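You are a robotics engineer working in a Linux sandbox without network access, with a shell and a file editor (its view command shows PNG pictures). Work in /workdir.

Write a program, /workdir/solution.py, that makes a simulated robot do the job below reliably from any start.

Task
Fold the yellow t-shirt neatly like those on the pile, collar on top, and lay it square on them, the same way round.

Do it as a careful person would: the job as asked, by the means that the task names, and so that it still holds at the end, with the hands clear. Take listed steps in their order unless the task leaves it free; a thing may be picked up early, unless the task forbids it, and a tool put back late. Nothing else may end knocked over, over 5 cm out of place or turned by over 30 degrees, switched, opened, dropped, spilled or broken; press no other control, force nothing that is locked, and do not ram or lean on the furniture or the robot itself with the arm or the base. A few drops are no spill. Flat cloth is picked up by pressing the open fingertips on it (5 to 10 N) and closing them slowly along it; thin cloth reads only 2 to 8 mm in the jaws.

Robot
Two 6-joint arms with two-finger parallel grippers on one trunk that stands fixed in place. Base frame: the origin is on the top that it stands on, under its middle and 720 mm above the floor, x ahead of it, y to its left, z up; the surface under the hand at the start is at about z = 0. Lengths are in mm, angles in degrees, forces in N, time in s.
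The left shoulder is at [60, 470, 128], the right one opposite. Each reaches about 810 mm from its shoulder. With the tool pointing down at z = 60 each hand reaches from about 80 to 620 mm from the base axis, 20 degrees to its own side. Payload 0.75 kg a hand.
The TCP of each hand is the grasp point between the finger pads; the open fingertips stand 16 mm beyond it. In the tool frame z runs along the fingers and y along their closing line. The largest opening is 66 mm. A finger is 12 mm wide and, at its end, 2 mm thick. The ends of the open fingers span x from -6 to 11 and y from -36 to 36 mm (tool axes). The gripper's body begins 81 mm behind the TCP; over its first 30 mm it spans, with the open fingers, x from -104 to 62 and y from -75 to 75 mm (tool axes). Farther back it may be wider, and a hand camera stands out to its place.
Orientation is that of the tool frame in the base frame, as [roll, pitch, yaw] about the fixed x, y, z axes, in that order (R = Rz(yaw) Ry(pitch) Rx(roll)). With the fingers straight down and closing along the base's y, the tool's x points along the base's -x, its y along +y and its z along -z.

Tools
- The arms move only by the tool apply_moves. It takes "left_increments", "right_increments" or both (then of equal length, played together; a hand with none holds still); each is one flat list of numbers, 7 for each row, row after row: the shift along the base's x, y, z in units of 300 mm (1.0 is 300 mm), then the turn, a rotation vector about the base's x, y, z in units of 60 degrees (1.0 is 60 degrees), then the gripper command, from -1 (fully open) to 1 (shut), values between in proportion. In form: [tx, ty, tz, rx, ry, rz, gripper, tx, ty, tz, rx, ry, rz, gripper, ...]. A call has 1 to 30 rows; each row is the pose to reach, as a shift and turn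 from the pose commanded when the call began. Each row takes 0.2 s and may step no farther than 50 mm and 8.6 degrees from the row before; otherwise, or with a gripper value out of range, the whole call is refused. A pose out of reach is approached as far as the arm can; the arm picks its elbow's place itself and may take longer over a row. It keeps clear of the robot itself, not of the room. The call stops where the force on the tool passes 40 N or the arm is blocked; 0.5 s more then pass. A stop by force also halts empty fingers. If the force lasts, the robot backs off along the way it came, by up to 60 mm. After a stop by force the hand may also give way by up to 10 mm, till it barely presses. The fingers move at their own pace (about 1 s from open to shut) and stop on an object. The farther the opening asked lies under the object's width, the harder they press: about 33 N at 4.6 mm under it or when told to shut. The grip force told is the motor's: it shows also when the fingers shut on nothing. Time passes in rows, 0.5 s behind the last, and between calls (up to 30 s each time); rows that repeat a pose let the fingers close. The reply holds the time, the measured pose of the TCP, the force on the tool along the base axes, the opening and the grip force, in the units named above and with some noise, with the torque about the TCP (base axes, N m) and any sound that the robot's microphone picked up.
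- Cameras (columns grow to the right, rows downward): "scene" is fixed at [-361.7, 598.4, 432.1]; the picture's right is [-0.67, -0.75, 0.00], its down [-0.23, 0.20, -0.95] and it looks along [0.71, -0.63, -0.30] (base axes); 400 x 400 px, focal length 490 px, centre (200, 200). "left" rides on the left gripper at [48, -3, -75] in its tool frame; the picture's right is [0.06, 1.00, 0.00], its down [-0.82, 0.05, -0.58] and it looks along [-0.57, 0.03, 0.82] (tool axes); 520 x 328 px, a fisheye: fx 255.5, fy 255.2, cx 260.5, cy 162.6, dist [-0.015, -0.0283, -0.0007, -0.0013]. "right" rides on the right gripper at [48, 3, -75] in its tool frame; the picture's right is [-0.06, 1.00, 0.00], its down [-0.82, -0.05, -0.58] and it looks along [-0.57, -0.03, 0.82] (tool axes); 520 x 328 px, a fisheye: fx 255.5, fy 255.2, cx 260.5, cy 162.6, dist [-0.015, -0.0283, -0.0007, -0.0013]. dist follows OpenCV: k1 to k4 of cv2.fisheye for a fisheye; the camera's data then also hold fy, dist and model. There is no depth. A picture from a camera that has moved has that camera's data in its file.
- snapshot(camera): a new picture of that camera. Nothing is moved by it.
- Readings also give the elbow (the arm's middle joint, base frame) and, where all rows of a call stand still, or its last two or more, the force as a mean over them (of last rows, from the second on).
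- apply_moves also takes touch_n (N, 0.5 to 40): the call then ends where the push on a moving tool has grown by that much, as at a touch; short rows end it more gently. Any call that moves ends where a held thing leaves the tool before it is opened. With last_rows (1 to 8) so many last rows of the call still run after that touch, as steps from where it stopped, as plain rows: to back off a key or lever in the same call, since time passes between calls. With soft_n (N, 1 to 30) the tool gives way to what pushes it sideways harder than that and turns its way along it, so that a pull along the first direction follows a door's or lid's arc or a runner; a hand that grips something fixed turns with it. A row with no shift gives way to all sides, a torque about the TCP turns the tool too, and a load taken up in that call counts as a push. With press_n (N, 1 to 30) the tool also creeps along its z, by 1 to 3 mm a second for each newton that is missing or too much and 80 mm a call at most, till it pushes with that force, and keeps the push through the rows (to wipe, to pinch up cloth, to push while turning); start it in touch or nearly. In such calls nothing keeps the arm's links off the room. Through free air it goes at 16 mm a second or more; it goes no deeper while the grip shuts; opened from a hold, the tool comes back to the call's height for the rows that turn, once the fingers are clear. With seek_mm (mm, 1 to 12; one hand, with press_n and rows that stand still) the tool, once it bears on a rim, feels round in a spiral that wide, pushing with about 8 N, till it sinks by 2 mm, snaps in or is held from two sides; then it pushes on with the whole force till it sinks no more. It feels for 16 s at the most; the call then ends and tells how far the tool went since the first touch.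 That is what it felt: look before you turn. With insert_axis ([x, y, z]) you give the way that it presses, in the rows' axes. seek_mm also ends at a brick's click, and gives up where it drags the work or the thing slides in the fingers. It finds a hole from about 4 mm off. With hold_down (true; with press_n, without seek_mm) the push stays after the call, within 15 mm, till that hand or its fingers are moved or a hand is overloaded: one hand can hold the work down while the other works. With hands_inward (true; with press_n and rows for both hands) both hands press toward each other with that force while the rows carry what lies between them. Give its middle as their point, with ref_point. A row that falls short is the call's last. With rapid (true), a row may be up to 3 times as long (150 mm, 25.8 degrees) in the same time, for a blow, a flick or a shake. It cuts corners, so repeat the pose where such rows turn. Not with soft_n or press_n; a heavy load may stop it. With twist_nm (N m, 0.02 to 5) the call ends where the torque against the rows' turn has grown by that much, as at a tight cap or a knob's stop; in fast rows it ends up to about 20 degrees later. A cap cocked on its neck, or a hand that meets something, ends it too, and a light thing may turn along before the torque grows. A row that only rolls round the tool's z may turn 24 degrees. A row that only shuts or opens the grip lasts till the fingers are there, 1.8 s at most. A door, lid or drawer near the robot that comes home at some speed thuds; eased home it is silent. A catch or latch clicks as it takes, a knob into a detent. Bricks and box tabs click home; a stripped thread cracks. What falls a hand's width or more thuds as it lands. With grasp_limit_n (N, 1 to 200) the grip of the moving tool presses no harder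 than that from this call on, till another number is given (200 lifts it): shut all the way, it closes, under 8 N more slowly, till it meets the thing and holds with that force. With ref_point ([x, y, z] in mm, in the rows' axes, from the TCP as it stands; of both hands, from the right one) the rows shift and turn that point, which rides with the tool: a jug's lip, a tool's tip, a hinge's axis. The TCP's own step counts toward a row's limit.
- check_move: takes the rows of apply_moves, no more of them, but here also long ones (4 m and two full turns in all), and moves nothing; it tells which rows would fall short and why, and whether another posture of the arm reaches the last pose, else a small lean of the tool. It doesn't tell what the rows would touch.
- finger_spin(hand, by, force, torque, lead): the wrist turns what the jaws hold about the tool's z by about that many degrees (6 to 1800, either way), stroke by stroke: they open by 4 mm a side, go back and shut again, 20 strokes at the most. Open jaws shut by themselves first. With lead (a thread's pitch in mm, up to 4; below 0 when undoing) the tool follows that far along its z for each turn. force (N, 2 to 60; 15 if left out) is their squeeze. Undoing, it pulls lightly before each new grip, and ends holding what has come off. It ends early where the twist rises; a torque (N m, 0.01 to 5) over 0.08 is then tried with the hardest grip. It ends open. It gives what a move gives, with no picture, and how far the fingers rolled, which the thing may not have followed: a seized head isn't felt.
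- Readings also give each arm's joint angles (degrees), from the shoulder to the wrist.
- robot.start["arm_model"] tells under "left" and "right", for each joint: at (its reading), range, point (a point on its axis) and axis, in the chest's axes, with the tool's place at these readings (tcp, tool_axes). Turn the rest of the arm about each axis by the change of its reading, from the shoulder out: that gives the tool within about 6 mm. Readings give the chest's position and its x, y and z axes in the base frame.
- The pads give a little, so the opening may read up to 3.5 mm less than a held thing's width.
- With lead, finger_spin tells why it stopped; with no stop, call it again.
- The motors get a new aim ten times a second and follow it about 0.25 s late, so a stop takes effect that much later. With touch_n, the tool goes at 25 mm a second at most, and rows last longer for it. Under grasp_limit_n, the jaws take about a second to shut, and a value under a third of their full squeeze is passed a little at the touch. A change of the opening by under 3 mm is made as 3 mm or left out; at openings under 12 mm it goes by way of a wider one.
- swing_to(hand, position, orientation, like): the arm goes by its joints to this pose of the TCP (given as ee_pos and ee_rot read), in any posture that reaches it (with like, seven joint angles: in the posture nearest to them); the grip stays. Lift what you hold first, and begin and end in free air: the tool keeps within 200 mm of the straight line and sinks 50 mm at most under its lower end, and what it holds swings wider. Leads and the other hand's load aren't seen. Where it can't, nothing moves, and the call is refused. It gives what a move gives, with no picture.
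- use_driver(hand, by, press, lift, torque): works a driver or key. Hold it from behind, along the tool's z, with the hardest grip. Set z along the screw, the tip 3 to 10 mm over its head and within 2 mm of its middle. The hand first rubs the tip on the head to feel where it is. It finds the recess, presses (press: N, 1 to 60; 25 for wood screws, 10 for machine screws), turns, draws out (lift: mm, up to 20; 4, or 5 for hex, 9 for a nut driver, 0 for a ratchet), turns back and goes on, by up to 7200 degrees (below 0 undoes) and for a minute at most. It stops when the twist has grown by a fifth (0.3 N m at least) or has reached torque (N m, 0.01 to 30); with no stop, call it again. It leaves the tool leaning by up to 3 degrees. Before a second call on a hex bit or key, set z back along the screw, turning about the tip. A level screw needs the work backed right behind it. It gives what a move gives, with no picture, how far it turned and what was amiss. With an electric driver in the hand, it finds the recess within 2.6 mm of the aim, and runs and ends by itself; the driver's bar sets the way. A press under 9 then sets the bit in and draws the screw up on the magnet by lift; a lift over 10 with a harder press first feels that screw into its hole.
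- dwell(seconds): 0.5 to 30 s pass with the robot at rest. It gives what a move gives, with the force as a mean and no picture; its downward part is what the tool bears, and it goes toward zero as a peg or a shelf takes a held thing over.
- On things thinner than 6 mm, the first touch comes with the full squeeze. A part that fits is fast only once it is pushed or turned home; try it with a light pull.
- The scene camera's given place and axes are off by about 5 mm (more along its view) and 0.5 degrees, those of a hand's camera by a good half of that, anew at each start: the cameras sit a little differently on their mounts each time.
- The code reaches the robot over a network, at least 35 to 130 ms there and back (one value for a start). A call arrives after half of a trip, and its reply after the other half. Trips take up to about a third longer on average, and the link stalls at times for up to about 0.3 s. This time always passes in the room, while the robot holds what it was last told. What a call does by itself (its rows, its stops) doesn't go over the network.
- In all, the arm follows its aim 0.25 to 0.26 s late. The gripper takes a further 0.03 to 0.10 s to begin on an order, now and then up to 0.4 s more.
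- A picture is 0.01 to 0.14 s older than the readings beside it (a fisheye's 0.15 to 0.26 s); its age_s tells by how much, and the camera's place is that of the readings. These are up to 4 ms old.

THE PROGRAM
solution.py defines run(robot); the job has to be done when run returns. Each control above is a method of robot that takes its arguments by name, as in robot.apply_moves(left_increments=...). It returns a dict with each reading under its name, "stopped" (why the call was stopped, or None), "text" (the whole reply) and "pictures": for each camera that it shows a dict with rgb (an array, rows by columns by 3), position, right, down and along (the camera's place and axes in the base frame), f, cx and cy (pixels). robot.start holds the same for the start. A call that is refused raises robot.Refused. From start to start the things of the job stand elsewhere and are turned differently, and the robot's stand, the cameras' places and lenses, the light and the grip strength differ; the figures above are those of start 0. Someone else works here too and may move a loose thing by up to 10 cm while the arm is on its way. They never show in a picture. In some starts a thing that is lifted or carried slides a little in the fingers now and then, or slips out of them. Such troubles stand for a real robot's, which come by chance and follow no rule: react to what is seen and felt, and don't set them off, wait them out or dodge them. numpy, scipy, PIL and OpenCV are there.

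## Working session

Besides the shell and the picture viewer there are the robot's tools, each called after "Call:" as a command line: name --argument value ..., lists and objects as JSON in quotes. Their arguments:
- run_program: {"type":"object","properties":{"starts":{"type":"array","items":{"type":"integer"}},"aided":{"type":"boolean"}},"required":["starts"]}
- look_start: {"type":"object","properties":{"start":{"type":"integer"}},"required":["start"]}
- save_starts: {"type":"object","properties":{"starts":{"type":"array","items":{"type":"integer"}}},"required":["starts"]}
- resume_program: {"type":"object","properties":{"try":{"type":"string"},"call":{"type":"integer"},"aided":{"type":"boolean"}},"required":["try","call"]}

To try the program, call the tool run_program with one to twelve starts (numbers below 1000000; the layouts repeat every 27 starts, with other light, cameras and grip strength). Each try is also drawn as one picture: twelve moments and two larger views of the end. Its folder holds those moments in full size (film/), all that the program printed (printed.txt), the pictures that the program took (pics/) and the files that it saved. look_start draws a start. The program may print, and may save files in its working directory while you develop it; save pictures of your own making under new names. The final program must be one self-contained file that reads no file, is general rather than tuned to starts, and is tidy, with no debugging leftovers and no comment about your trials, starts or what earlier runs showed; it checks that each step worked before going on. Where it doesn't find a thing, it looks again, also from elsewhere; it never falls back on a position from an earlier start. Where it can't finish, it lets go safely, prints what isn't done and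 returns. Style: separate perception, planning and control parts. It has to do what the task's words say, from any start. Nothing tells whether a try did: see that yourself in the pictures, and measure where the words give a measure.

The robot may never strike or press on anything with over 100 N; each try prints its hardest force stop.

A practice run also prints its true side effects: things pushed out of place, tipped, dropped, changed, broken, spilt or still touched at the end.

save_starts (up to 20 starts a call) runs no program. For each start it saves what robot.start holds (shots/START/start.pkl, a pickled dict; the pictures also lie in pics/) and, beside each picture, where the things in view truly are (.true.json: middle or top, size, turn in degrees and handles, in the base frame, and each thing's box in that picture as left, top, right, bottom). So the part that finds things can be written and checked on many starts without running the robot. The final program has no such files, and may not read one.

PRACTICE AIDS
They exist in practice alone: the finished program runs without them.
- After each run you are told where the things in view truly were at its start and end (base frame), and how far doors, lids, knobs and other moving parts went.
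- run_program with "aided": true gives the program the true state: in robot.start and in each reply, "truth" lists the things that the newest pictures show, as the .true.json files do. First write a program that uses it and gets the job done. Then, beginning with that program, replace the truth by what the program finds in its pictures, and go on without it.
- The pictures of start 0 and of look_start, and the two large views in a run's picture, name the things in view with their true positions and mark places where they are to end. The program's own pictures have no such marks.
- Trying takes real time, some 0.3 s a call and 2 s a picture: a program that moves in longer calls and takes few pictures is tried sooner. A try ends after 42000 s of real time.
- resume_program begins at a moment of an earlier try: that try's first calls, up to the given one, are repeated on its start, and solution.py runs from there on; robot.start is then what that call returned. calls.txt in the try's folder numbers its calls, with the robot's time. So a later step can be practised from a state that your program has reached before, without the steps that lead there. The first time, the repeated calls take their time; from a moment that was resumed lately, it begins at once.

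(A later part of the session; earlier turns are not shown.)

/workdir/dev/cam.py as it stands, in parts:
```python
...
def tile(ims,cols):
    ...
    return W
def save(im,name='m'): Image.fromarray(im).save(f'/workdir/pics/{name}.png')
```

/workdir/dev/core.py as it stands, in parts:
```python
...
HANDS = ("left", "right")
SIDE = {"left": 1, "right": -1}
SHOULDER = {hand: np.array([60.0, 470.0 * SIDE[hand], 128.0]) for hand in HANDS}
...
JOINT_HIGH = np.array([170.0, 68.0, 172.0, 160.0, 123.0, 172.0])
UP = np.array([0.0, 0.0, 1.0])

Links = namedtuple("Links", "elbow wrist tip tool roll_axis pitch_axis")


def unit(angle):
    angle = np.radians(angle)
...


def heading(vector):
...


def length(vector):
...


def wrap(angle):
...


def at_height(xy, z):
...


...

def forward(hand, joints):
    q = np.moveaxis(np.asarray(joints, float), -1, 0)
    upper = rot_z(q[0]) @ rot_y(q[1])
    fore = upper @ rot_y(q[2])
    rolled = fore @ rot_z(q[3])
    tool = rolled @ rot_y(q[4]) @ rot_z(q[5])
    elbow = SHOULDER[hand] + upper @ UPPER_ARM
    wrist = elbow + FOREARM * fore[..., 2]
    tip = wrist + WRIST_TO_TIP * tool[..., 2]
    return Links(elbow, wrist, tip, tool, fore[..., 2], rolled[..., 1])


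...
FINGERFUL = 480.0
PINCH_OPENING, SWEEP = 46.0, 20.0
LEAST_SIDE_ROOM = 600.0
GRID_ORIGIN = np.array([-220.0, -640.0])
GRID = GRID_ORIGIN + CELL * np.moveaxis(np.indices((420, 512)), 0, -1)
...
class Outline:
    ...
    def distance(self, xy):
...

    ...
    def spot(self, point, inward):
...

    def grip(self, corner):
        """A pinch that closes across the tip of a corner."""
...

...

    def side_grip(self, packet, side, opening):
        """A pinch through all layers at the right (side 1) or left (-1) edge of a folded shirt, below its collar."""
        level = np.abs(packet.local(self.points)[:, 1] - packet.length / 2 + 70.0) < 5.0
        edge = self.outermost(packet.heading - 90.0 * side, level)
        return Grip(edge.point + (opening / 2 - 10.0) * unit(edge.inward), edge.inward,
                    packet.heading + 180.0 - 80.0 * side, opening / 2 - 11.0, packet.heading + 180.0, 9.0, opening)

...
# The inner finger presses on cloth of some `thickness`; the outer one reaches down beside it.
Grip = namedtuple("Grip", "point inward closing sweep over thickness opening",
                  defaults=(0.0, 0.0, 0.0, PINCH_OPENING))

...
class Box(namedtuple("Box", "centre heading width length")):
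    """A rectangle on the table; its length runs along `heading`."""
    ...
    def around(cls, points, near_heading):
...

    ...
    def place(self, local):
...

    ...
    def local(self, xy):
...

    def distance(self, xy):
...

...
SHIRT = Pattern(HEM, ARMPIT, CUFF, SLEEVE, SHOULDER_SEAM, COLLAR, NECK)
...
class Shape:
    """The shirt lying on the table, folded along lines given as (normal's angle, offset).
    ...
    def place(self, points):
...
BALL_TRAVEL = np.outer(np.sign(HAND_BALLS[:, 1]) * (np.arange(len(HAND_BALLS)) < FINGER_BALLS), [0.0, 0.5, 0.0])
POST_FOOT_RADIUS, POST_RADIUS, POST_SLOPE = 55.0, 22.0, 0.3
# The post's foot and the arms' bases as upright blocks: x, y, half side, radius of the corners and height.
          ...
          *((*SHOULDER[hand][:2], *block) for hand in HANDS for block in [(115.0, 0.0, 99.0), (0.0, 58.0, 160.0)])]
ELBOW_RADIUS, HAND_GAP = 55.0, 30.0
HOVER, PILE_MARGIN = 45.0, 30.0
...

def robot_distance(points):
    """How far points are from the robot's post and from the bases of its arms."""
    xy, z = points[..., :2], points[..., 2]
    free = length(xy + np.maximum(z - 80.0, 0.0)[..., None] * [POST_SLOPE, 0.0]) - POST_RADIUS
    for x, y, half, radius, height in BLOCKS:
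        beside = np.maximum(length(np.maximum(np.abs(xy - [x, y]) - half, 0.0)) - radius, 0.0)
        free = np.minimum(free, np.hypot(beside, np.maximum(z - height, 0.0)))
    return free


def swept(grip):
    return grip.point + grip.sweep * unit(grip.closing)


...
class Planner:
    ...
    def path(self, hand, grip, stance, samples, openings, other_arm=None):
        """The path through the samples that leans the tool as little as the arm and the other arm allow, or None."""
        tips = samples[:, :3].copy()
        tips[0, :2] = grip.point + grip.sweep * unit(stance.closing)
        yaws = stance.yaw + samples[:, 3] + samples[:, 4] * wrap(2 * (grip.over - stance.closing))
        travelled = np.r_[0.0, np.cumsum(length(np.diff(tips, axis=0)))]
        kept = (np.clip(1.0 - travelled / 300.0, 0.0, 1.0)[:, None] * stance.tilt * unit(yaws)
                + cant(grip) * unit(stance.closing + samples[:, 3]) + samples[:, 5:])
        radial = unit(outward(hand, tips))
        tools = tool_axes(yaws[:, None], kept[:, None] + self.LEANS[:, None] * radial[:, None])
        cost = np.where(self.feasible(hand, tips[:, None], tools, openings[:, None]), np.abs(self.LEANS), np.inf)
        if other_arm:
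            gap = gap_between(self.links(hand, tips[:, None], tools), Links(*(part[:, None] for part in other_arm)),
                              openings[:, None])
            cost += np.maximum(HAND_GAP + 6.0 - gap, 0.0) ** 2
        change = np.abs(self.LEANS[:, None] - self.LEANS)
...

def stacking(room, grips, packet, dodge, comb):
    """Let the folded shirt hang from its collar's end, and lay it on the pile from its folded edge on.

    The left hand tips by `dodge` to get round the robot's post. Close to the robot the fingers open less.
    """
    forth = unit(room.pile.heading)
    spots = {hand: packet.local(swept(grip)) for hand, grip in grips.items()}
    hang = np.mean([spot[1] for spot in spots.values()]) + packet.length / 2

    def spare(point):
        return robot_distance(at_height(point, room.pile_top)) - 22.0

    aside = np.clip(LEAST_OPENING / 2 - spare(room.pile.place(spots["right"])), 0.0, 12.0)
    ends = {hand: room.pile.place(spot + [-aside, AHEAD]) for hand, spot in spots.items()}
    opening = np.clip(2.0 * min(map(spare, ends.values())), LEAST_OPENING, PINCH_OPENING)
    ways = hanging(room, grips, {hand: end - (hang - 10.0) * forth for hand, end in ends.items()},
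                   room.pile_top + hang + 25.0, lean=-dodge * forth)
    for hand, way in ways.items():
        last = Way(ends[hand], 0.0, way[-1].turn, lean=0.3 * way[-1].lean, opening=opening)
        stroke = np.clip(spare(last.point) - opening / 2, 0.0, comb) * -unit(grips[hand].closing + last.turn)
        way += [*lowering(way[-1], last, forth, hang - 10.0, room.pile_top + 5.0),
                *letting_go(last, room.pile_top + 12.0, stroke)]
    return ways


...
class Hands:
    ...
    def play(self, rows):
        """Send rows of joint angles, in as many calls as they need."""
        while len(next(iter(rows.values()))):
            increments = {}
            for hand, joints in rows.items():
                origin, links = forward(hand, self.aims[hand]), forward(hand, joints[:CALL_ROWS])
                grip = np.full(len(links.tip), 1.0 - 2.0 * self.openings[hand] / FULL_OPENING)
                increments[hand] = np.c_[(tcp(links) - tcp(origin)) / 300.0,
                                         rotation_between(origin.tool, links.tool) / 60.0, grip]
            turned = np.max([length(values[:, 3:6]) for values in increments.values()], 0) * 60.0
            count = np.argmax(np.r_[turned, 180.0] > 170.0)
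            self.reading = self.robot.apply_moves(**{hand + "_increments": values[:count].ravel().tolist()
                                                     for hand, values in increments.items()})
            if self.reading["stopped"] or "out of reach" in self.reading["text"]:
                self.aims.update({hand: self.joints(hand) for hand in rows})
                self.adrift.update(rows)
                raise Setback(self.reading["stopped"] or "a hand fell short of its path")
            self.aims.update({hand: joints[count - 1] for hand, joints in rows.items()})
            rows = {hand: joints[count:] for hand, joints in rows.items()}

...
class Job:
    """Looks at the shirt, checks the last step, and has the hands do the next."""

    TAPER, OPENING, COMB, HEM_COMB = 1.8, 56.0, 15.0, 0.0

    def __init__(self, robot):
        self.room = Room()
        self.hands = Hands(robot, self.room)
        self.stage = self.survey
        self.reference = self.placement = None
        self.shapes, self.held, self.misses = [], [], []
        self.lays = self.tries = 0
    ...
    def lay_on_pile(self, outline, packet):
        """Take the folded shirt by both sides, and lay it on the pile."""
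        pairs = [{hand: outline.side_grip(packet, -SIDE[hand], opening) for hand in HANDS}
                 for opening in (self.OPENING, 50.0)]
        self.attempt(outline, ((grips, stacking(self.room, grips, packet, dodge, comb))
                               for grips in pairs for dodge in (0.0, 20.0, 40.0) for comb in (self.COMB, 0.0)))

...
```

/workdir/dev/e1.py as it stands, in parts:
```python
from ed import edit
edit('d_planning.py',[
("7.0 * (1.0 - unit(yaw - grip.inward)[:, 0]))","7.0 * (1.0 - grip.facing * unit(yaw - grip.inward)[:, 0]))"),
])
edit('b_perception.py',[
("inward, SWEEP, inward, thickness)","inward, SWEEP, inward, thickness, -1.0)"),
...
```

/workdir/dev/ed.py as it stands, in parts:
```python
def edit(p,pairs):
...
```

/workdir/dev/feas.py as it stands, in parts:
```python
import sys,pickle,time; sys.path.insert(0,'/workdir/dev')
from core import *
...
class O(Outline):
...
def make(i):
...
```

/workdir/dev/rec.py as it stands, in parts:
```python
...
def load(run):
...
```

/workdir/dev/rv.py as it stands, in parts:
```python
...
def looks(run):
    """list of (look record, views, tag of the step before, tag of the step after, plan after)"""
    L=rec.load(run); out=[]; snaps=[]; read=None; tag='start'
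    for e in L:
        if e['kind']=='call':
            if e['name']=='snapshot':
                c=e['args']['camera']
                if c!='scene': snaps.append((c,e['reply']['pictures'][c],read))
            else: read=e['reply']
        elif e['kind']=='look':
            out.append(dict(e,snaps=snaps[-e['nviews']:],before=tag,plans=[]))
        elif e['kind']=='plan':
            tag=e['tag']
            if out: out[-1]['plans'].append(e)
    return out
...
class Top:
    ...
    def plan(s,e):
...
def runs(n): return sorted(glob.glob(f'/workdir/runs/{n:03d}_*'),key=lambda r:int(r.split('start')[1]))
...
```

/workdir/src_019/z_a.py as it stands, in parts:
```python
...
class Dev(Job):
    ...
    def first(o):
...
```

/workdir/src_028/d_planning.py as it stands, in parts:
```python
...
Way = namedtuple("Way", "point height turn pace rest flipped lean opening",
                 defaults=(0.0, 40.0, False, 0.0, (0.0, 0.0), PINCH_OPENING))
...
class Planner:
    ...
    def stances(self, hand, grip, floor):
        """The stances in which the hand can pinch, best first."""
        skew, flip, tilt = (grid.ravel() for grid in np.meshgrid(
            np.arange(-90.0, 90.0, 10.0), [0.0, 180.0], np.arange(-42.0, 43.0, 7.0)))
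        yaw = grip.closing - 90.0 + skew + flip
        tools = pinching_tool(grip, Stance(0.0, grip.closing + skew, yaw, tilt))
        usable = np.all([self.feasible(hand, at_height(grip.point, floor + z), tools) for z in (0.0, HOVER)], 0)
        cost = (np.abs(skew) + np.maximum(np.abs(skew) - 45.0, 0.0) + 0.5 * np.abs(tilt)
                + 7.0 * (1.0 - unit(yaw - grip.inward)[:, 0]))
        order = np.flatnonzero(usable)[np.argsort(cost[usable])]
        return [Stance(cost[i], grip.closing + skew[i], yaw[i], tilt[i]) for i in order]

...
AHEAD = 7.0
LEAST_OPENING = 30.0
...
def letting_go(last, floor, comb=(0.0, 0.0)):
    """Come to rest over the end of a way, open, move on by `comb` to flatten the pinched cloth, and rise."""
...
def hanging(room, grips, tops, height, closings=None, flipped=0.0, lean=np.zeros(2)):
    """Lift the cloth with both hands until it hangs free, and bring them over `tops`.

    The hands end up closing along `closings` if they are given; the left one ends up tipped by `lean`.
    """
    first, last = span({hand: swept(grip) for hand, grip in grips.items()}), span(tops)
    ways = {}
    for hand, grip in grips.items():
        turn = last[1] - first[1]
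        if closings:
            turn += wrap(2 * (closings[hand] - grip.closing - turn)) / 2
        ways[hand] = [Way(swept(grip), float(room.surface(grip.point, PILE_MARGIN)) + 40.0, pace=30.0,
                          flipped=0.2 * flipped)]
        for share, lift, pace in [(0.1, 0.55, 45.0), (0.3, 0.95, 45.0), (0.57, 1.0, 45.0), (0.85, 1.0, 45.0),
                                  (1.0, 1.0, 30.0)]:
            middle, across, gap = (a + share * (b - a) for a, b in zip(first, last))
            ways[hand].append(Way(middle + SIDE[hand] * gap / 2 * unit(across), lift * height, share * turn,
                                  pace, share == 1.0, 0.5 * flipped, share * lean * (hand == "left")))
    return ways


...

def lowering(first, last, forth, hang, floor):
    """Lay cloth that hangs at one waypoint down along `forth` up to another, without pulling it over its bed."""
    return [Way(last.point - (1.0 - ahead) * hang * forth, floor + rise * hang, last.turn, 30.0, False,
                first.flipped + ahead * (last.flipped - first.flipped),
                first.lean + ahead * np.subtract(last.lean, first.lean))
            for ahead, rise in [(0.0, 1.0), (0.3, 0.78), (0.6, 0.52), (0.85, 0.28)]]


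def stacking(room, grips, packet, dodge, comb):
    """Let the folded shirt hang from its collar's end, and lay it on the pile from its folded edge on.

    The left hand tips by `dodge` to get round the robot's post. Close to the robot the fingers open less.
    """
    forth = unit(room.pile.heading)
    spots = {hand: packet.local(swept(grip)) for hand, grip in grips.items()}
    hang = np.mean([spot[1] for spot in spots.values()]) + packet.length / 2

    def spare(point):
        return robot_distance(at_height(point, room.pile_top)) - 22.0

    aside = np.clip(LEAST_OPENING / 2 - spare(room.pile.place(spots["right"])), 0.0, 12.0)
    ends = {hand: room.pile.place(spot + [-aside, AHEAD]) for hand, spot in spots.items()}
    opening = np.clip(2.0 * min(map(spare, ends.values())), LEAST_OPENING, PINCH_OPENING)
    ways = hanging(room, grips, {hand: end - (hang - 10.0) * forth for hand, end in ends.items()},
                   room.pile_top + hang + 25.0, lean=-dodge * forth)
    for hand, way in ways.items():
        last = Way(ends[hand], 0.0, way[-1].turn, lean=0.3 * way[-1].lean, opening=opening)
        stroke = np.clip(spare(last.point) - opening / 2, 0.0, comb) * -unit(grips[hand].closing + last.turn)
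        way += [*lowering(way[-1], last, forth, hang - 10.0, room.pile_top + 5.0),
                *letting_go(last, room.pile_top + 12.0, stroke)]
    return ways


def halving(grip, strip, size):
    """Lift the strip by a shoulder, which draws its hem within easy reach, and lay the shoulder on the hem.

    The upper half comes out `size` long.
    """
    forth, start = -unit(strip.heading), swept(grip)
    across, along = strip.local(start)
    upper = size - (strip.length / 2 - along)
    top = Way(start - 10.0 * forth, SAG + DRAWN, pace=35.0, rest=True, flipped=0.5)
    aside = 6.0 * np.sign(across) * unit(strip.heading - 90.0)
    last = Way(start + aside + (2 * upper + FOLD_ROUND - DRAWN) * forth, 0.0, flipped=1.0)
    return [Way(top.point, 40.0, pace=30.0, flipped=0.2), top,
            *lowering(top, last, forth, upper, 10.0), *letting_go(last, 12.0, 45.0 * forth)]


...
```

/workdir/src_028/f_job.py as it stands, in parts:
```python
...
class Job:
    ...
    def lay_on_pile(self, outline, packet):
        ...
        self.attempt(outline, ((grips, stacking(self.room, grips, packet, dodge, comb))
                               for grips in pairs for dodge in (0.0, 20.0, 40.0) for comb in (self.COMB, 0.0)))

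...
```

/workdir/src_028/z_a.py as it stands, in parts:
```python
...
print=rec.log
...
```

```bash
cd /workdir; cat > /tmp/e29.py <<'E'
import sys; sys.path.insert(0,'/workdir/dev')
from ed import edit
edit('a_geometry.py',[
('''UP = np.array([0.0, 0.0, 1.0])
''','''UP = np.array([0.0, 0.0, 1.0])
POST_FOOT_RADIUS, POST_RADIUS, POST_SLOPE = 55.0, 22.0, 0.3
# The post's foot and the arms' bases as upright blocks: x, y, half side, radius of the corners and height.
BLOCKS = [(0.0, 0.0, 0.0, POST_FOOT_RADIUS, 45.0), (0.0, 0.0, 0.0, 42.0, 100.0),
          *((*SHOULDER[hand][:2], *block) for hand in HANDS for block in [(115.0, 0.0, 99.0), (0.0, 58.0, 160.0)])]
'''),
('''def forward(hand, joints):''','''def robot_distance(points):
    """How far points are from the robot's post and from the bases of its arms."""
    xy, z = points[..., :2], points[..., 2]
    free = length(xy + np.maximum(z - 80.0, 0.0)[..., None] * [POST_SLOPE, 0.0]) - POST_RADIUS
    for x, y, half, radius, height in BLOCKS:
        beside = np.maximum(length(np.maximum(np.abs(xy - [x, y]) - half, 0.0)) - radius, 0.0)
        free = np.minimum(free, np.hypot(beside, np.maximum(z - height, 0.0)))
    return free


def forward(hand, joints):'''),
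])
edit('b_perception.py',[
('''    def side_grip(self, packet, side, opening):''','''    def side_grip(self, packet, side, opening):'''),
('''packet.length / 2 + 70.0) < 5.0''','''packet.length / 2 + BELOW_COLLAR) < 5.0'''),
('''PINCH_OPENING, SWEEP = 46.0, 20.0
''','''PINCH_OPENING, SWEEP = 46.0, 20.0
BELOW_COLLAR = 74.0
'''),
('''opening / 2 - 11.0, packet.heading + 180.0, 9.0, opening)''','''opening / 2 - 11.0, packet.heading + 180.0, 9.0, opening,
                    steady=True)'''),
('''Grip = namedtuple("Grip", "point inward closing sweep over thickness opening",
                  defaults=(0.0, 0.0, 0.0, PINCH_OPENING))''','''# A `steady` hand keeps the tilt with which it has pinched, so as not to twist the cloth.
Grip = namedtuple("Grip", "point inward closing sweep over thickness opening steady",
                  defaults=(0.0, 0.0, 0.0, PINCH_OPENING, False))'''),
])
edit('d_planning.py',[
(('POST_FOOT_RADIUS, POST_RADIUS','ELBOW_RADIUS, HAND_GAP'),''),
(('def robot_distance(points):','def swept(grip):'),''),
('''        kept = (np.clip(1.0 - travelled / 300.0, 0.0, 1.0)[:, None] * stance.tilt * unit(yaws)
''','''        kept = (np.clip(1.0 - travelled / 300.0, float(grip.steady), 1.0)[:, None] * stance.tilt * unit(yaws)
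'''),
('def stacking(room, grips, packet, dodge, comb):','def stacking(room, grips, packet, dodge, comb, stretch, widest):'),
('''    spots = {hand: packet.local(swept(grip)) for hand, grip in grips.items()}
''','''    spots = {hand: packet.local(swept(grip)) - [SIDE[hand] * stretch, 0.0] for hand, grip in grips.items()}
'''),
('LEAST_OPENING, PINCH_OPENING)\n    ways','LEAST_OPENING, widest)\n    ways'),
])
edit('f_job.py',[
('TAPER, OPENING, COMB, HEM_COMB = 1.8, 56.0, 15.0, 0.0','TAPER, OPENING, COMB, HEM_COMB, STRETCH, WIDEST = 1.5, 60.0, 18.0, 0.0, 0.0, 46.0'),
('stacking(self.room, grips, packet, dodge, comb)','stacking(self.room, grips, packet, dodge, comb, self.STRETCH, self.WIDEST)'),
])
E
python3 /tmp/e29.py; python3 dev/build.py; cat > dev/feas4.py <<'E'
import sys,pickle,time; sys.path.insert(0,'/workdir/dev')
from feas import *
import core
def rel(T,toward):
    f,r=unit(toward),unit(toward-90.); z=T[:,2]; y=T[:2,1]
    return f"{np.degrees(np.arcsin(z[:2]@f)):4.0f}{np.degrees(np.arcsin(z[:2]@r)):4.0f}{wrap(2*(heading(y)-toward-90))/2:4.0f}"
def describe(plan,B,p):
    R=plan.rests
    return ' || '.join(h[0]+rel(T[0],B.heading)+' |'+rel(T[R[1]],p.heading)+' |'+rel(T[R[2]],p.heading) for h,(P,T) in plan.paths.items())+f' op {plan.grips["left"].opening:.0f}/{plan.opening:.0f}'
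_s=core.stacking; last=[None]
def st(*a): last[0]=a[3:]; return _s(*a)
core.stacking=st
def chain(i,half=88.,shift=(0,-5),turn=-4.):
    job=make(i); f=job.placement.frame
    g=Shape(f.place(np.add(shift,[0,110])),f.heading+turn,[(1.,half),(179.,half),(90.,-10.)])
    o=O(g.distance(GRID,SHIRT)<0); B=Box.around(o.points,f.heading-180); t=time.time()
    try: job.lay_on_pile(o,B)
    except Unreachable: return f'{i:2d} UNREACHABLE {time.time()-t:.0f}s'
    return f'{i:2d} '+describe(job.plan,B,job.room.pile)+f' {[round(float(x)) for x in last[0]]} {time.time()-t:.0f}s'
if __name__=='__main__':
    from multiprocessing import Pool
    a=eval(sys.argv[2]) if len(sys.argv)>2 else ()
    with Pool(2) as P:
        for s in P.starmap(chain,[(i,*a) for i in eval(sys.argv[1])],1): print(s)
E
cd dev; python3 feas4.py "range(27)" "(92.,)"
```

```text
 0 l  -1   8 -10 | -17  38  -5 |  -5  18 -10 || r  33 -14  13 |   9  13   9 |  28 -12  12 op 60/46 [0, 18, 0, 46] 2s
 1 l  -1   8 -10 | -18  32  -5 |  -6  17 -10 || r  33 -14  13 |  16  10   8 |  29 -11  12 op 60/46 [0, 18, 0, 46] 2s
 2 l  33  14 -13 |  33  14 -13 |  33  14 -13 || r  -1  -8  10 |  -2 -10  10 |  -1 -10  10 op 60/46 [0, 18, 0, 46] 1s
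 3 l  -1   8 -10 | -11  36  -8 |  -4  25 -10 || r  33 -14  13 |  23   8   8 |  24  -7  11 op 60/46 [0, 18, 0, 46] 2s
 4 l  19  12 -12 |  16  36 -18 |  20  22 -14 || r -15  -6   9 | -15   2  10 | -15  -6   9 op 60/46 [0, 18, 0, 46] 2s
 5 l  12  11 -11 |  -7  16  -9 |   6  11 -11 || r -29  -3   8 | -36 -13   4 | -30 -13   5 op 60/46 [20, 18, 0, 46] 4s
 6 l  19  12 -12 |  19  17 -13 |  19  12 -12 || r -15  -6   9 | -15 -11   8 | -13 -10   9 op 60/46 [0, 18, 0, 46] 1s
 7 l  -1   8 -10 |  -2  33 -11 |   3  33 -13 || r  33 -14  13 |  33 -14  13 |  25   4   8 op 60/46 [0, 18, 0, 46] 2s
 8 l  19  12 -12 |  17  36 -18 |  20  21 -14 || r -15  -6   9 | -15   2  10 | -15  -6   9 op 60/46 [0, 18, 0, 46] 1s
 9 l  19  12 -12 |  20  21 -14 |  21  16 -13 || r -15  -6   9 | -15  -6   9 | -15  -6   9 op 60/46 [0, 18, 0, 46] 1s
10 l   0   9  -0 | -10  31   3 |  -2  18   0 || r  23 -17  22 |  23 -17  22 |  20 -13  21 op 60/46 [0, 18, 0, 46] 3s
11 l  -1   8 -10 | -15  39  -6 |  -4  20 -10 || r  23 -17  22 |  13  10  19 |  19 -14  21 op 60/46 [0, 18, 0, 46] 3s
12 l  19  12 -12 |  21  26 -15 |  22  21 -14 || r -15  -6   9 | -15  -1  10 | -15  -6   9 op 60/46 [0, 18, 0, 46] 1s
13 l  -1   8 -10 |   1  18 -11 |   3  18 -11 || r  33 -14  13 |  33 -14  13 |  33 -14  13 op 60/46 [0, 18, 0, 46] 1s
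14 UNREACHABLE 17s
15 l  26  13 -12 |  29  26 -17 |  30  21 -15 || r  -8  -7   9 |  -7   1  10 |  -8  -7   9 op 60/46 [0, 18, 0, 46] 1s
16 l  -1   8 -10 |  -3  28 -11 |  -1  13 -10 || r  33 -14  13 |  33 -14  13 |  33 -14  13 op 60/46 [0, 18, 0, 46] 1s
17 l  -1   8 -10 |  -3  28 -10 |   0  23 -11 || r  23 -17  22 |  23 -17  22 |  22  -6  20 op 60/46 [0, 18, 0, 46] 3s
18 l  12  11 -11 |   7  35 -15 |  12  16 -12 || r -29  -3   8 | -29  -3   8 | -29  -3   8 op 60/46 [0, 18, 0, 46] 2s
19 l  -1   8 -10 |  -5  28 -10 |  -1  18 -10 || r  23 -17  22 |  23 -17  22 |  21 -11  21 op 60/46 [0, 18, 0, 46] 3s
20 l  -1   8 -10 |   2  23 -11 |   5  22 -12 || r  33 -14  13 |  33 -14  13 |  32  -9  11 op 60/46 [0, 18, 0, 46] 1s
21 l   3   8  20 |   3  38  24 |   7  33  21 || r  19 -12  12 |  19 -12  12 |  19   9   8 op 60/46 [0, 18, 0, 46] 2s
22 l  -1   8 -10 |  -1  38 -12 |   3  33 -13 || r  33 -14  13 |  33 -14  13 |  29   8   7 op 60/30 [0, 18, 0, 46] 2s
23 l  19  12 -12 |  15  41 -19 |  20  26 -15 || r -15  -6   9 | -16   7  11 | -15  -6   9 op 60/46 [0, 18, 0, 46] 2s
24 l  19  12 -12 |  21  21 -14 |  19  12 -12 || r -15  -6   9 | -15  -6   9 | -15  -6   9 op 60/46 [0, 18, 0, 46] 1s
25 l  -1   8 -10 |  -5  33 -10 |  -1  23 -11 || r  23 -17  22 |  23 -17  22 |  18  -5  20 op 60/46 [0, 18, 0, 46] 3s
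26 l  -1   8 -10 | -20  36  -4 |  -4  15 -10 || r  23 -17  22 |   8   8  20 |  23 -17  22 op 60/46 [0, 18, 0, 46] 3s
```

```bash
cd /workdir; cat > /tmp/q4.py <<'E'
import sys; sys.path.insert(0,'/workdir/dev')
from rv import *
ims=[]
for r in runs(28):
    L=rec.load(r); s=r.split('start')[1]
    for k in looks(r):
      for p in k['plans']:
        if p['tag']!='lay_on_pile': continue
        pile=Box(*k['pile']); top={h:p['paths'][h][0][p['rests'][1]] for h in HANDS}
        calls=[e for e in L if e['kind']=='call' and e['n']>p['n'] and e['name']=='apply_moves' and e['args'].get('left_increments',[0])[-1]>.99]
        n=calls[2]['n']; T=None
        for e in L:
            if e['kind']=='call' and n<=e['n']<=n+3:
                for t in e['reply'].get('truth') or []:
                    if t['name'][0]=='y': T=t
                if e['name']=='snapshot' and e['args']['camera']=='scene': im=cv2.resize(np.ascontiguousarray(e['reply']['pictures']['scene']['rgb'][60:330,160:400]),None,fx=1.3,fy=1.3); cv2.putText(im,s,(3,12),0,.45,(255,255,255)); ims.append(im)
        if T: print(s,'hands',[pile.local(top[h][:2]).round().tolist() for h in HANDS],top['left'][2].round(),'corners',np.c_[pile.local(np.array(T['corners'])[:,:2]),np.array(T['corners'])[:,2]].round().astype(int).tolist(),'neck',pile.local(np.array(T['neck'][:2])).round(),T['neck'][2])
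save(tile(ims,5),'a')
E
python3 /tmp/q4.py
```

```text
28 hands [[-63.0, -98.0], [53.0, -98.0]] 216.0 corners [[64, -38, 246], [-67, -34, 191], [-102, -170, 163], [82, -191, 150]] neck [ -7. -34.] 169.0
29 hands [[-59.0, -91.0], [56.0, -95.0]] 211.0 corners [[-59, -28, 211], [-113, -156, 164], [67, -200, 145], [79, -71, 212]] neck [-14. -32.] 172.0
31 hands [[-72.0, -96.0], [72.0, -93.0]] 214.0 corners [[77, -67, 212], [-83, -45, 208], [-87, -182, 135], [97, -201, 157]] neck [-30. -44.] 171.0
31 hands [[-55.0, -94.0], [54.0, -95.0]] 209.0 corners [[-37, -34, 202], [-98, -160, 189], [75, -207, 176], [75, -66, 202]] neck [  1. -34.] 170.0
38 hands [[-61.0, -89.0], [58.0, -96.0]] 211.0 corners [[67, -33, 212], [-54, -30, 189], [-93, -154, 146], [69, -198, 149]] neck [-20. -41.] 176.0
40 hands [[-68.0, -99.0], [69.0, -95.0]] 224.0 corners [[-78, -49, 229], [-100, -185, 163], [104, -158, 141], [88, -49, 238]] neck [  3. -29.] 198.0
40 hands [[-57.0, -98.0], [57.0, -93.0]] 216.0 corners [[-64, -31, 217], [-77, -191, 168], [97, -173, 131], [59, -43, 253]] neck [-15. -28.] 205.0
41 hands [[-56.0, -99.0], [59.0, -92.0]] 219.0 corners [[22, -33, 195], [-128, -118, 206], [21, -218, 153], [76, -122, 208]] neck [ -5. -63.] 158.0
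42 hands [[-61.0, -100.0], [61.0, -93.0]] 216.0 corners [[-79, -34, 224], [-114, -177, 160], [80, -200, 137], [52, -40, 223]] neck [-23. -25.] 186.0
43 hands [[-52.0, -88.0], [48.0, -88.0]] 202.0 corners [[67, -37, 230], [-70, -28, 180], [-99, -165, 150], [77, -170, 136]] neck [  1. -30.] 173.0
43 hands [[-60.0, -94.0], [61.0, -92.0]] 207.0 corners [[72, -41, 218], [-61, -34, 196], [-91, -186, 153], [82, -188, 135]] neck [ -5. -33.] 166.0
48 hands [[-70.0, -98.0], [63.0, -97.0]] 218.0 corners [[-66, -24, 204], [-128, -144, 146], [95, -204, 168], [84, -53, 127]] neck [-15. -30.] 184.0
48 hands [[-55.0, -92.0], [60.0, -93.0]] 215.0 corners [[-64, -32, 203], [-104, -171, 137], [76, -207, 133], [69, -49, 240]] neck [-13. -32.] 189.0
49 hands [[-72.0, -100.0], [54.0, -93.0]] 217.0 corners [[-108, 56, 45], [-215, -74, 12], [-91, -157, 114], [91, -81, 123]] neck [ -7. -28.] 193.0
```

View /workdir/pics/a.png

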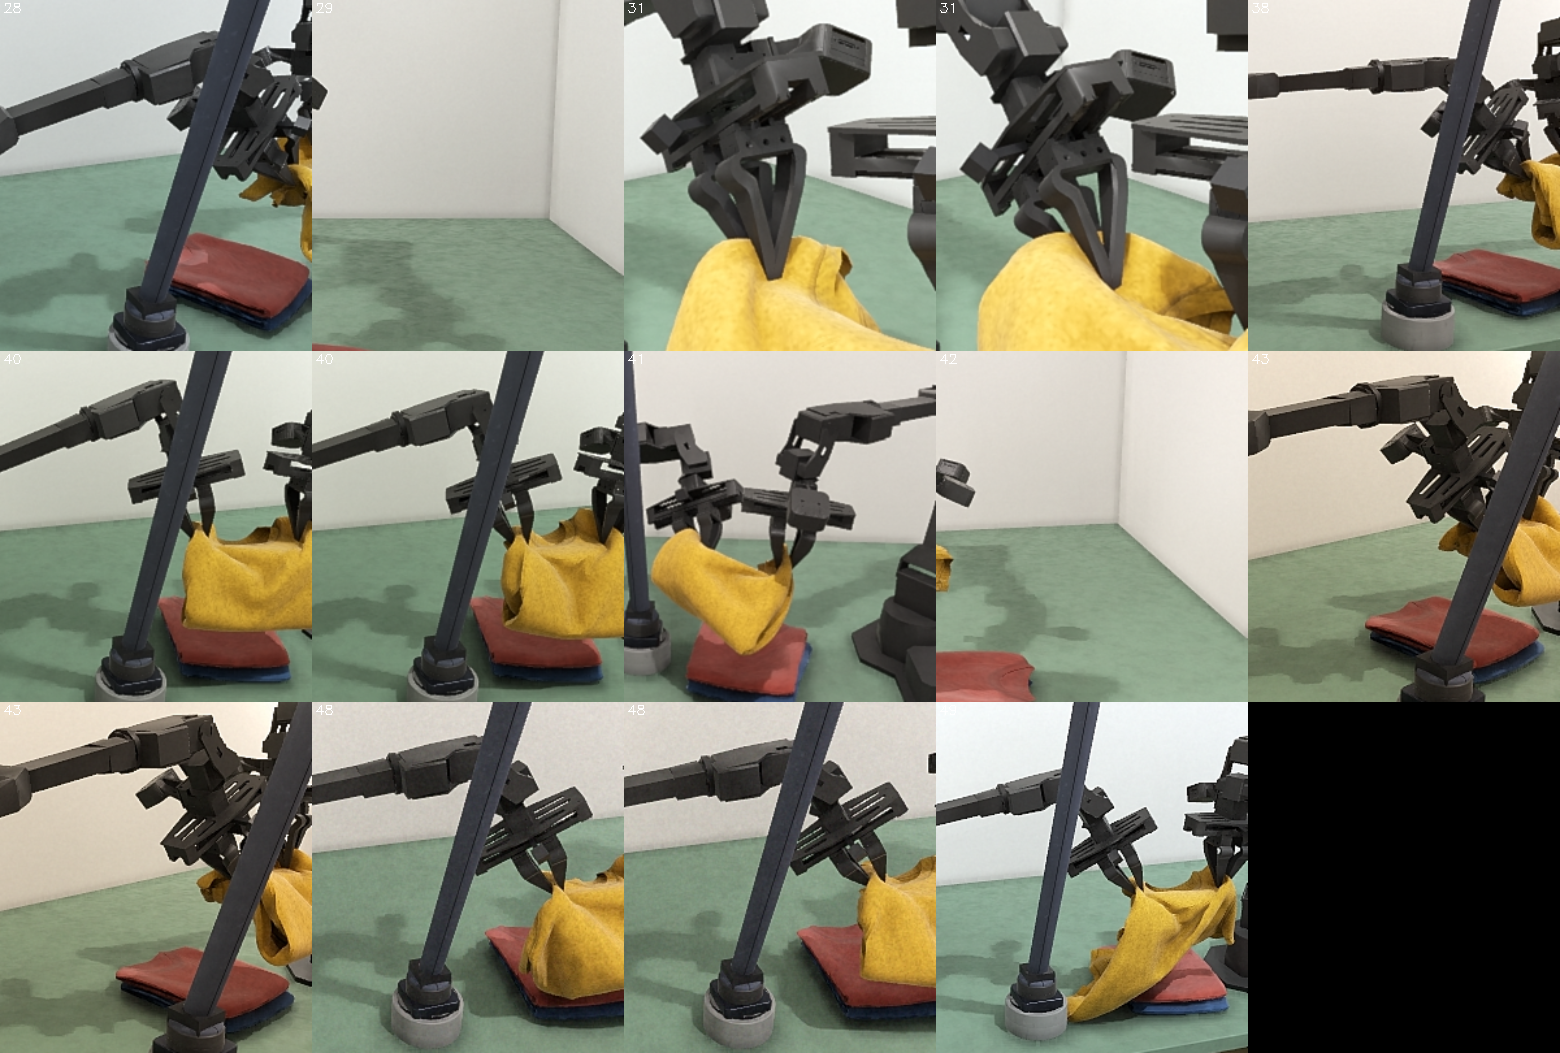

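```bash
cd /workdir; cat > /tmp/e30.py <<'E'
import sys; sys.path.insert(0,'/workdir/dev')
from ed import edit
edit('d_planning.py',[
('+ 0.5 * np.abs(tilt)\n','+ 0.5 * np.abs(tilt) + tilt ** 2 / 300.0\n'),
('''    The hands end up closing along `closings` if they are given; the left one ends up tipped by `lean`.''',
 '''    The hands end up tipped by `lean`, and closing along `closings` if they are given.'''),
('share * lean * (hand == "left")))','share * lean))'),
(('def lowering(','def halving('),'''def lowering(first, last, forth, hang, floor):
    """Lay cloth that hangs at one waypoint down along `forth` up to another, without pulling it over its bed."""
    back = length(last.point - first.point)
    return [Way(last.point - min((1.0 - ahead) * hang, back) * forth, floor + rise * hang, last.turn, 30.0, False,
                first.flipped + ahead * (last.flipped - first.flipped),
                first.lean + ahead * np.subtract(last.lean, first.lean))
            for ahead, rise in [(0.0, 1.0), (0.3, 0.78), (0.6, 0.52), (0.85, 0.28)]]


def stacking(room, grips, packet, dodge, comb, stretch, widest):
    """Let the folded shirt hang from its collar's end, and lay it on the pile from its folded edge on.

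    Tipped by `dodge`, the hands hold the folded edge farther out and so keep off the robot's post.
    Close to the robot the fingers open less.
    """
    forth = unit(room.pile.heading)
    spots = {hand: packet.local(swept(grip)) - [SIDE[hand] * stretch, 0.0] for hand, grip in grips.items()}
    hang = np.mean([spot[1] for spot in spots.values()]) + packet.length / 2

    def spare(point):
        return robot_distance(at_height(point, room.pile_top)) - 22.0

    aside = np.clip(LEAST_OPENING / 2 - spare(room.pile.place(spots["right"])), 0.0, 12.0)
    ends = {hand: room.pile.place(spot + [-aside, AHEAD]) for hand, spot in spots.items()}
    opening = np.clip(2.0 * min(map(spare, ends.values())), LEAST_OPENING, widest)
    ways = hanging(room, grips, {hand: end - (0.8 - dodge / 100.0) * hang * forth for hand, end in ends.items()},
                   room.pile_top + hang + 15.0, lean=-dodge * forth)
    for hand, way in ways.items():
        last = Way(ends[hand], 0.0, way[-1].turn, opening=opening)
        stroke = np.clip(spare(last.point) - opening / 2, 0.0, comb) * -unit(grips[hand].closing + last.turn)
        way += [*lowering(way[-1], last, forth, hang - 10.0, room.pile_top + 5.0),
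                *letting_go(last, room.pile_top + 12.0, stroke)]
    return ways


'''),
])
edit('f_job.py',[('for dodge in (0.0, 20.0, 40.0)','for dodge in (0.0, 15.0, 30.0)')])
E
python3 /tmp/e30.py; python3 dev/build.py; cd dev;  python3 feas4.py "range(27)" "(92.,)"; python3 - <<'E'
import numpy as np
size=219+7; 
for along_gap in (15,25): 
    upper=size-along_gap; print('halving back',2*upper+10-105+10,'hang',upper)
E
```

```text
 0 l  19  12 -12 |   3  43 -15 |  15  23 -14 || r -15  -6   9 | -15  -6   9 | -15  -6   9 op 60/46 [0, 18, 0, 46] 2s
 1 l  -1   8 -10 | -17  33  -5 |  -6  17 -10 || r  33 -14  13 |  14   9   9 |  29 -11  12 op 60/46 [0, 18, 0, 46] 2s
 2 l  33  14 -13 |  33  14 -13 |  33  14 -13 || r  -1  -8  10 |  -2 -10  10 |  -1 -10  10 op 60/46 [0, 18, 0, 46] 1s
 3 l  19  12 -12 |   7  45 -18 |  17  25 -14 || r -15  -6   9 | -15  -6   9 | -15  -6   9 op 60/46 [0, 18, 0, 46] 2s
 4 l  19  12 -12 |  18  31 -16 |  20  22 -14 || r -15  -6   9 | -16  -3   9 | -15  -6   9 op 60/46 [0, 18, 0, 46] 2s
 5 l   5  10 -11 |   6  15 -11 |   5  10 -11 || r  23 -17  22 |  20 -21  23 |  22 -22  23 op 60/46 [0, 18, 0, 46] 3s
 6 l  19  12 -12 |  19  12 -12 |  19  12 -12 || r -15  -6   9 | -15 -11   8 | -13 -10   9 op 60/46 [0, 18, 0, 46] 1s
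 7 l  -1   8 -10 |  -1  33 -11 |   3  33 -13 || r  33 -14  13 |  33 -14  13 |  25   4   8 op 60/46 [0, 18, 0, 46] 2s
 8 l  19  12 -12 |  18  36 -18 |  20  21 -14 || r -15  -6   9 | -16  -3   9 | -15  -6   9 op 60/46 [0, 18, 0, 46] 1s
 9 l  19  12 -12 |  21  21 -14 |  21  16 -13 || r -15  -6   9 | -15  -6   9 | -15  -6   9 op 60/46 [0, 18, 0, 46] 1s
10 l   0   9  -0 |  -9  32   3 |  -2  18   0 || r  23 -17  22 |  23 -12  21 |  20 -13  21 op 60/46 [0, 18, 0, 46] 3s
11 l  12  11 -11 |   0  38 -13 |  10  20 -12 || r -29  -3   8 | -29  -3   8 | -29  -3   8 op 60/46 [0, 18, 0, 46] 2s
12 l  19  12 -12 |  21  26 -15 |  22  21 -14 || r -15  -6   9 | -15  -3   9 | -15  -6   9 op 60/46 [0, 18, 0, 46] 1s
13 l  19  12 -12 |  20  17 -13 |  19  12 -12 || r -15  -6   9 | -15  -6   9 | -15  -6   9 op 60/46 [0, 18, 0, 46] 2s
14 l  14   9  -1 | -15  18   3 |  14   9  -1 || r -43  -1   7 | -73  -1   2 | -43  -1   7 op 60/46 [30, 18, 0, 46] 8s
15 l  26  13 -12 |  28  22 -15 |  30  21 -15 || r  -8  -7   9 |  -8  -1  10 |  -8  -7   9 op 60/46 [0, 18, 0, 46] 1s
16 l  19  12 -12 |  18  27 -15 |  19  12 -12 || r -15  -6   9 | -15  -6   9 | -15  -6   9 op 60/46 [0, 18, 0, 46] 1s
17 l  -1   8 -10 |  -3  28 -11 |   0  23 -11 || r  23 -17  22 |  23 -17  22 |  22  -6  20 op 60/46 [0, 18, 0, 46] 3s
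18 l  19  12 -12 |  15  31 -16 |  19  17 -13 || r -15  -6   9 | -15  -6   9 | -15  -6   9 op 60/46 [0, 18, 0, 46] 1s
19 l  -1   8 -10 |  -4  28 -10 |  -1  18 -10 || r  23 -17  22 |  23 -17  22 |  21 -11  21 op 60/46 [0, 18, 0, 46] 3s
20 l  19  12 -12 |  21  21 -14 |  21  16 -13 || r -15  -6   9 | -14  -3   9 | -16  -1  10 op 60/46 [0, 18, 0, 46] 1s
21 l   5  10 -11 |   6  35 -14 |   9  34 -15 || r  23 -17  22 |  23 -17  22 |  23   6  18 op 60/46 [0, 18, 0, 46] 3s
22 l  -1   8 -10 |  -0  38 -13 |   3  33 -13 || r  33 -14  13 |  33 -14  13 |  29   8   7 op 60/30 [0, 18, 0, 46] 2s
23 l  19  12 -12 |  16  36 -18 |  20  26 -15 || r -15  -6   9 | -17   2  10 | -15  -6   9 op 60/46 [0, 18, 0, 46] 2s
24 l  19  12 -12 |  21  21 -14 |  19  12 -12 || r -15  -6   9 | -15  -6   9 | -15  -6   9 op 60/46 [0, 18, 0, 46] 1s
25 l  -1   8 -10 |  -5  33 -10 |  -1  23 -11 || r  23 -17  22 |  23 -17  22 |  18  -5  20 op 60/46 [0, 18, 0, 46] 3s
26 l  12  11 -11 |  -6  40 -10 |   9  18 -12 || r -29  -3   8 | -29  -3   8 | -29  -3   8 op 60/46 [0, 18, 0, 46] 3s
halving back 337 hang 211
halving back 317 hang 201
```

```bash
cd /workdir; python3 /tmp/c1.py | cut -c1-170 | awk 'NR<=200' | grep -v "^1[0-8]/" | head -90
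```

```text
19/0#1    3   -> -   [- a95 d435 x370] [1 a108 d415 x208]
19/1#1    3   -> 1   [1 a109 d435 x225]
19/2#1    3   -> -   [- a105 d404 x403] [- a124 d439 x311] [1 a108 d445 x220]
19/3#1    3   -> -   [- a98 d446 x366] [1 a123 d406 x219] [- a139 d445 x215]
19/4#1    3   -> -   [- a100 d403 x403] [1 a115 d444 x213]
19/5#1    3   -> 2   [2 a104 d476 x258] [- a123 d450 x210] [- a96 d400 x192]
19/6#1    3   -> 2   [2 a108 d472 x301] [- a117 d450 x255] [- a101 d434 x215]
19/10#1   3   -> -   [- a101 d439 x337] [1 a126 d406 x228] [- a120 d453 x225]
19/15#1   3   -> -   [- a102 d448 x350] [1 a118 d380 x255] [- a111 d428 x248]
19/15#4   3   -> -   [- a108 d415 x393] [2 a108 d486 x202]
19/17#1   3   -> -   [- a77 d446 x320] [1 a96 d407 x220]
19/22#1   3   -> -   [- a87 d450 x303] [1 a105 d372 x252] [- a113 d433 x242]
20/0#1    3   -> -   [- a97 d438 x359] [1 a100 d424 x202]
20/1#1    3   -> -   [- a90 d441 x339] [- a126 d373 x248] [- a125 d437 x243]
20/2#1    3   -> -   [- a71 d452 x304] [- a114 d435 x225]
20/3#1    3   -> 2   [2 a117 d439 x318] [- a100 d443 x289] [- a98 d424 x240]
20/4#1    3   -> 2   [2 a90 d470 x300] [- a130 d450 x265] [- a112 d428 x228]
20/6#1    3   -> 2   [2 a110 d444 x329] [- a100 d450 x263] [- a94 d430 x228]
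20/10#1   3   -> 2   [2 a102 d454 x322] [- a111 d445 x288] [- a96 d440 x215]
20/15#1   3   -> 2   [2 a114 d440 x325] [- a100 d447 x273] [- a102 d428 x230]
20/17#1   3   -> 2   [2 a95 d431 x337] [- a119 d435 x243]
20/21#1   3   -> 2   [2 a103 d467 x290] [- a102 d429 x188]
20/22#1   3   -> 2   [2 a100 d472 x305] [- a132 d451 x262] [- a95 d430 x220]
24/5#1    3   -> 2   [2 a104 d469 x284] [- a133 d448 x225] [- a98 d414 x200]
24/7#1    3   -> -   [- a95 d400 x417] [1 a116 d433 x228]
24/8#1    3   -> -   [- a87 d446 x284] [- a95 d437 x205]
24/9#1    3   -> 2   [2 a76 d447 x309] [1 a134 d381 x255] [- a97 d434 x235]
24/11#1   3   -> 1   [1 a104 d389 x223]
24/12#1   3   -> 2   [2 a79 d443 x317] [- a131 d430 x247] [1 a115 d383 x239]
24/13#1   3   -> -   [- a100 d452 x351] [2 a114 d439 x312] [- a133 d420 x263] [1 a98 d384 x234]
24/14#1   3   -> 2   [2 a118 d431 x331] [- a87 d444 x285] [- a86 d429 x212]
24/16#1   3   -> -   [- a95 d451 x315] [1 a118 d391 x232] [- a102 d457 x213]
24/18#1   3   -> -   [- a100 d429 x349] [1 a118 d424 x210]
24/18#4   2   -> 0   [0 a100 d496 x232]
24/19#1   3   -> -   [- a79 d442 x291] [- a98 d426 x232]
24/20#1   3   -> 2   [2 a107 d399 x380] [- a112 d426 x259] [1 a107 d388 x245]
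25/0#1    3   -> -   [- a138 d403 x361] [1 a113 d415 x212]
25/1#1    3   -> 2   [2 a86 d429 x363] [- a111 d426 x313] [- a133 d428 x232] [1 a113 d405 x216]
25/2#1    3   -> -   [- a99 d388 x416] [1 a105 d448 x205]
25/3#1    3   -> -   [- a96 d451 x345] [- a119 d430 x248] [1 a111 d370 x246]
25/4#1    3   -> 2   [2 a88 d454 x330] [- a95 d430 x232]
25/6#1    3   -> 2   [2 a115 d429 x328] [- a93 d440 x284] [1 a119 d372 x245] [- a113 d426 x235]
25/10#1   3   -> -   [- a98 d455 x316] [- a90 d435 x218]
25/15#1   3   -> 2   [2 a115 d437 x330] [- a100 d442 x282] [- a99 d423 x240]
25/23#1   3   -> 2   [2 a110 d442 x325] [- a111 d443 x270] [- a95 d418 x228]
25/24#1   3   -> 2   [2 a105 d455 x304] [1 a122 d420 x284] [- a127 d442 x280] [- a127 d442 x278] [- a100 d429 x212]
25/25#1   3   -> -   [- a92 d436 x336] [- a126 d436 x247]
25/26#1   3   -> 2   [2 a77 d446 x302] [- a105 d419 x252]
26/0#1    3   -> -   [- a105 d428 x351] [1 a106 d403 x213]
26/1#1    3   -> 2   [2 a100 d450 x341] [- a113 d437 x290] [- a119 d428 x229]
26/2#1    3   -> 2   [2 a105 d454 x334] [- a115 d434 x277] [- a78 d435 x218]
26/4#1    3   -> -   [- a90 d436 x344] [1 a113 d375 x253] [- a109 d430 x240]
26/6#1    3   -> -   [- a97 d423 x325] [- a126 d426 x256] [1 a104 d379 x234]
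26/9#1    3   -> 2   [2 a110 d450 x313] [- a131 d444 x258] [- a97 d421 x220]
26/11#1   3   -> -   [- a97 d439 x300] [- a111 d425 x240]
26/13#1   3   -> -   [- a124 d372 x411] [- a139 d420 x334] [1 a101 d454 x215]
26/16#1   3   -> 2   [2 a130 d409 x345] [- a97 d436 x295] [- a124 d425 x241]
26/18#1   3   -> 2   [2 a97 d454 x318] [2 a105 d445 x290] [- a94 d432 x222]
26/24#1   3   -> 2   [2 a70 d448 x275] [- a92 d434 x200]
26/26#1   3   -> -   [- a85 d445 x277] [- a86 d432 x218]
27/0#1    3   -> -   [- a98 d403 x376] [1 a110 d425 x208]
27/3#1    3   -> 2   [2 a114 d432 x338] [- a97 d443 x276] [- a92 d426 x225]
27/5#1    3   -> 2   [2 a104 d466 x295] [- a139 d449 x230] [- a97 d418 x200]
27/6#1    3   -> 2   [2 a120 d428 x322] [- a89 d443 x278] [- a98 d427 x228]
27/7#1    3   -> -   [- a100 d436 x340] [1 a115 d392 x233] [- a116 d437 x232]
27/9#1    3   -> 2   [2 a112 d448 x314] [- a113 d446 x263] [- a96 d423 x222]
27/12#1   3   -> 2   [2 a130 d419 x344] [- a98 d439 x303] [- a125 d431 x247] [1 a115 d398 x235]
27/14#1   3   -> 2   [2 a114 d427 x336] [- a95 d442 x268] [- a81 d434 x188]
27/17#1   3   -> 2   [2 a105 d463 x304] [- a102 d417 x215]
27/19#1   3   -> 2   [2 a116 d431 x359] [- a101 d443 x306] [- a120 d423 x251] [1 a112 d387 x250]
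27/22#1   3   -> -   [- a95 d448 x342] [2 a120 d439 x298] [- a110 d429 x232]
27/24#1   3   -> 2   [2 a111 d459 x296] [- a95 d431 x202]
28/28#1   3   -> 2   [2 a120 d421 x349] [- a108 d422 x287] [- a78 d429 x236]
28/29#1   3   -> -   [- a136 d429 x368] [1 a110 d453 x215]
28/29#5   3   -> -   [- a95 d452 x357] [- a94 d420 x242]
28/31#1   3   -> 2   [2 a101 d445 x315] [- a90 d432 x228]
28/35#1   3   -> -   [- a91 d439 x314] [1 a134 d376 x252] [- a93 d436 x228]
28/37#1   3   -> -   [- a133 d434 x335] [1 a98 d460 x218]
28/37#10  3   -> -   [- a137 d404 x387] [1 a109 d465 x232]
28/37#14  2   -> 3   [3 a93 d451 x290] [- a135 d433 x215]
28/38#2   2   -> 3   [3 a78 d408 x313]
28/38#5   3   -> -   [- a129 d386 x397] [1 a99 d477 x225]
28/40#1   3   -> -   [- a96 d390 x406] [- a136 d428 x292] [1 a106 d421 x219]
28/41#1   3   -> 2   [2 a104 d462 x287] [- a100 d423 x170]
28/41#17  2   -> -   [- a118 d420 x345] [0 a65 d486 x150]
28/42#1   3   -> 2   [2 a115 d450 x313] [- a121 d448 x263] [- a99 d427 x220]
28/42#10  2   -> None [0 a95 d371 x354]
28/43#1   3   -> 2   [2 a93 d462 x302] [- a124 d445 x278] [- a97 d418 x235]
28/48#1   3   -> 2   [2 a109 d471 x293] [- a122 d444 x240] [- a97 d425 x200]
28/49#1   3   -> 2   [2 a100 d440 x341] [2 a110 d438 x298] [1 a103 d383 x235] [- a93 d433 x230]
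```

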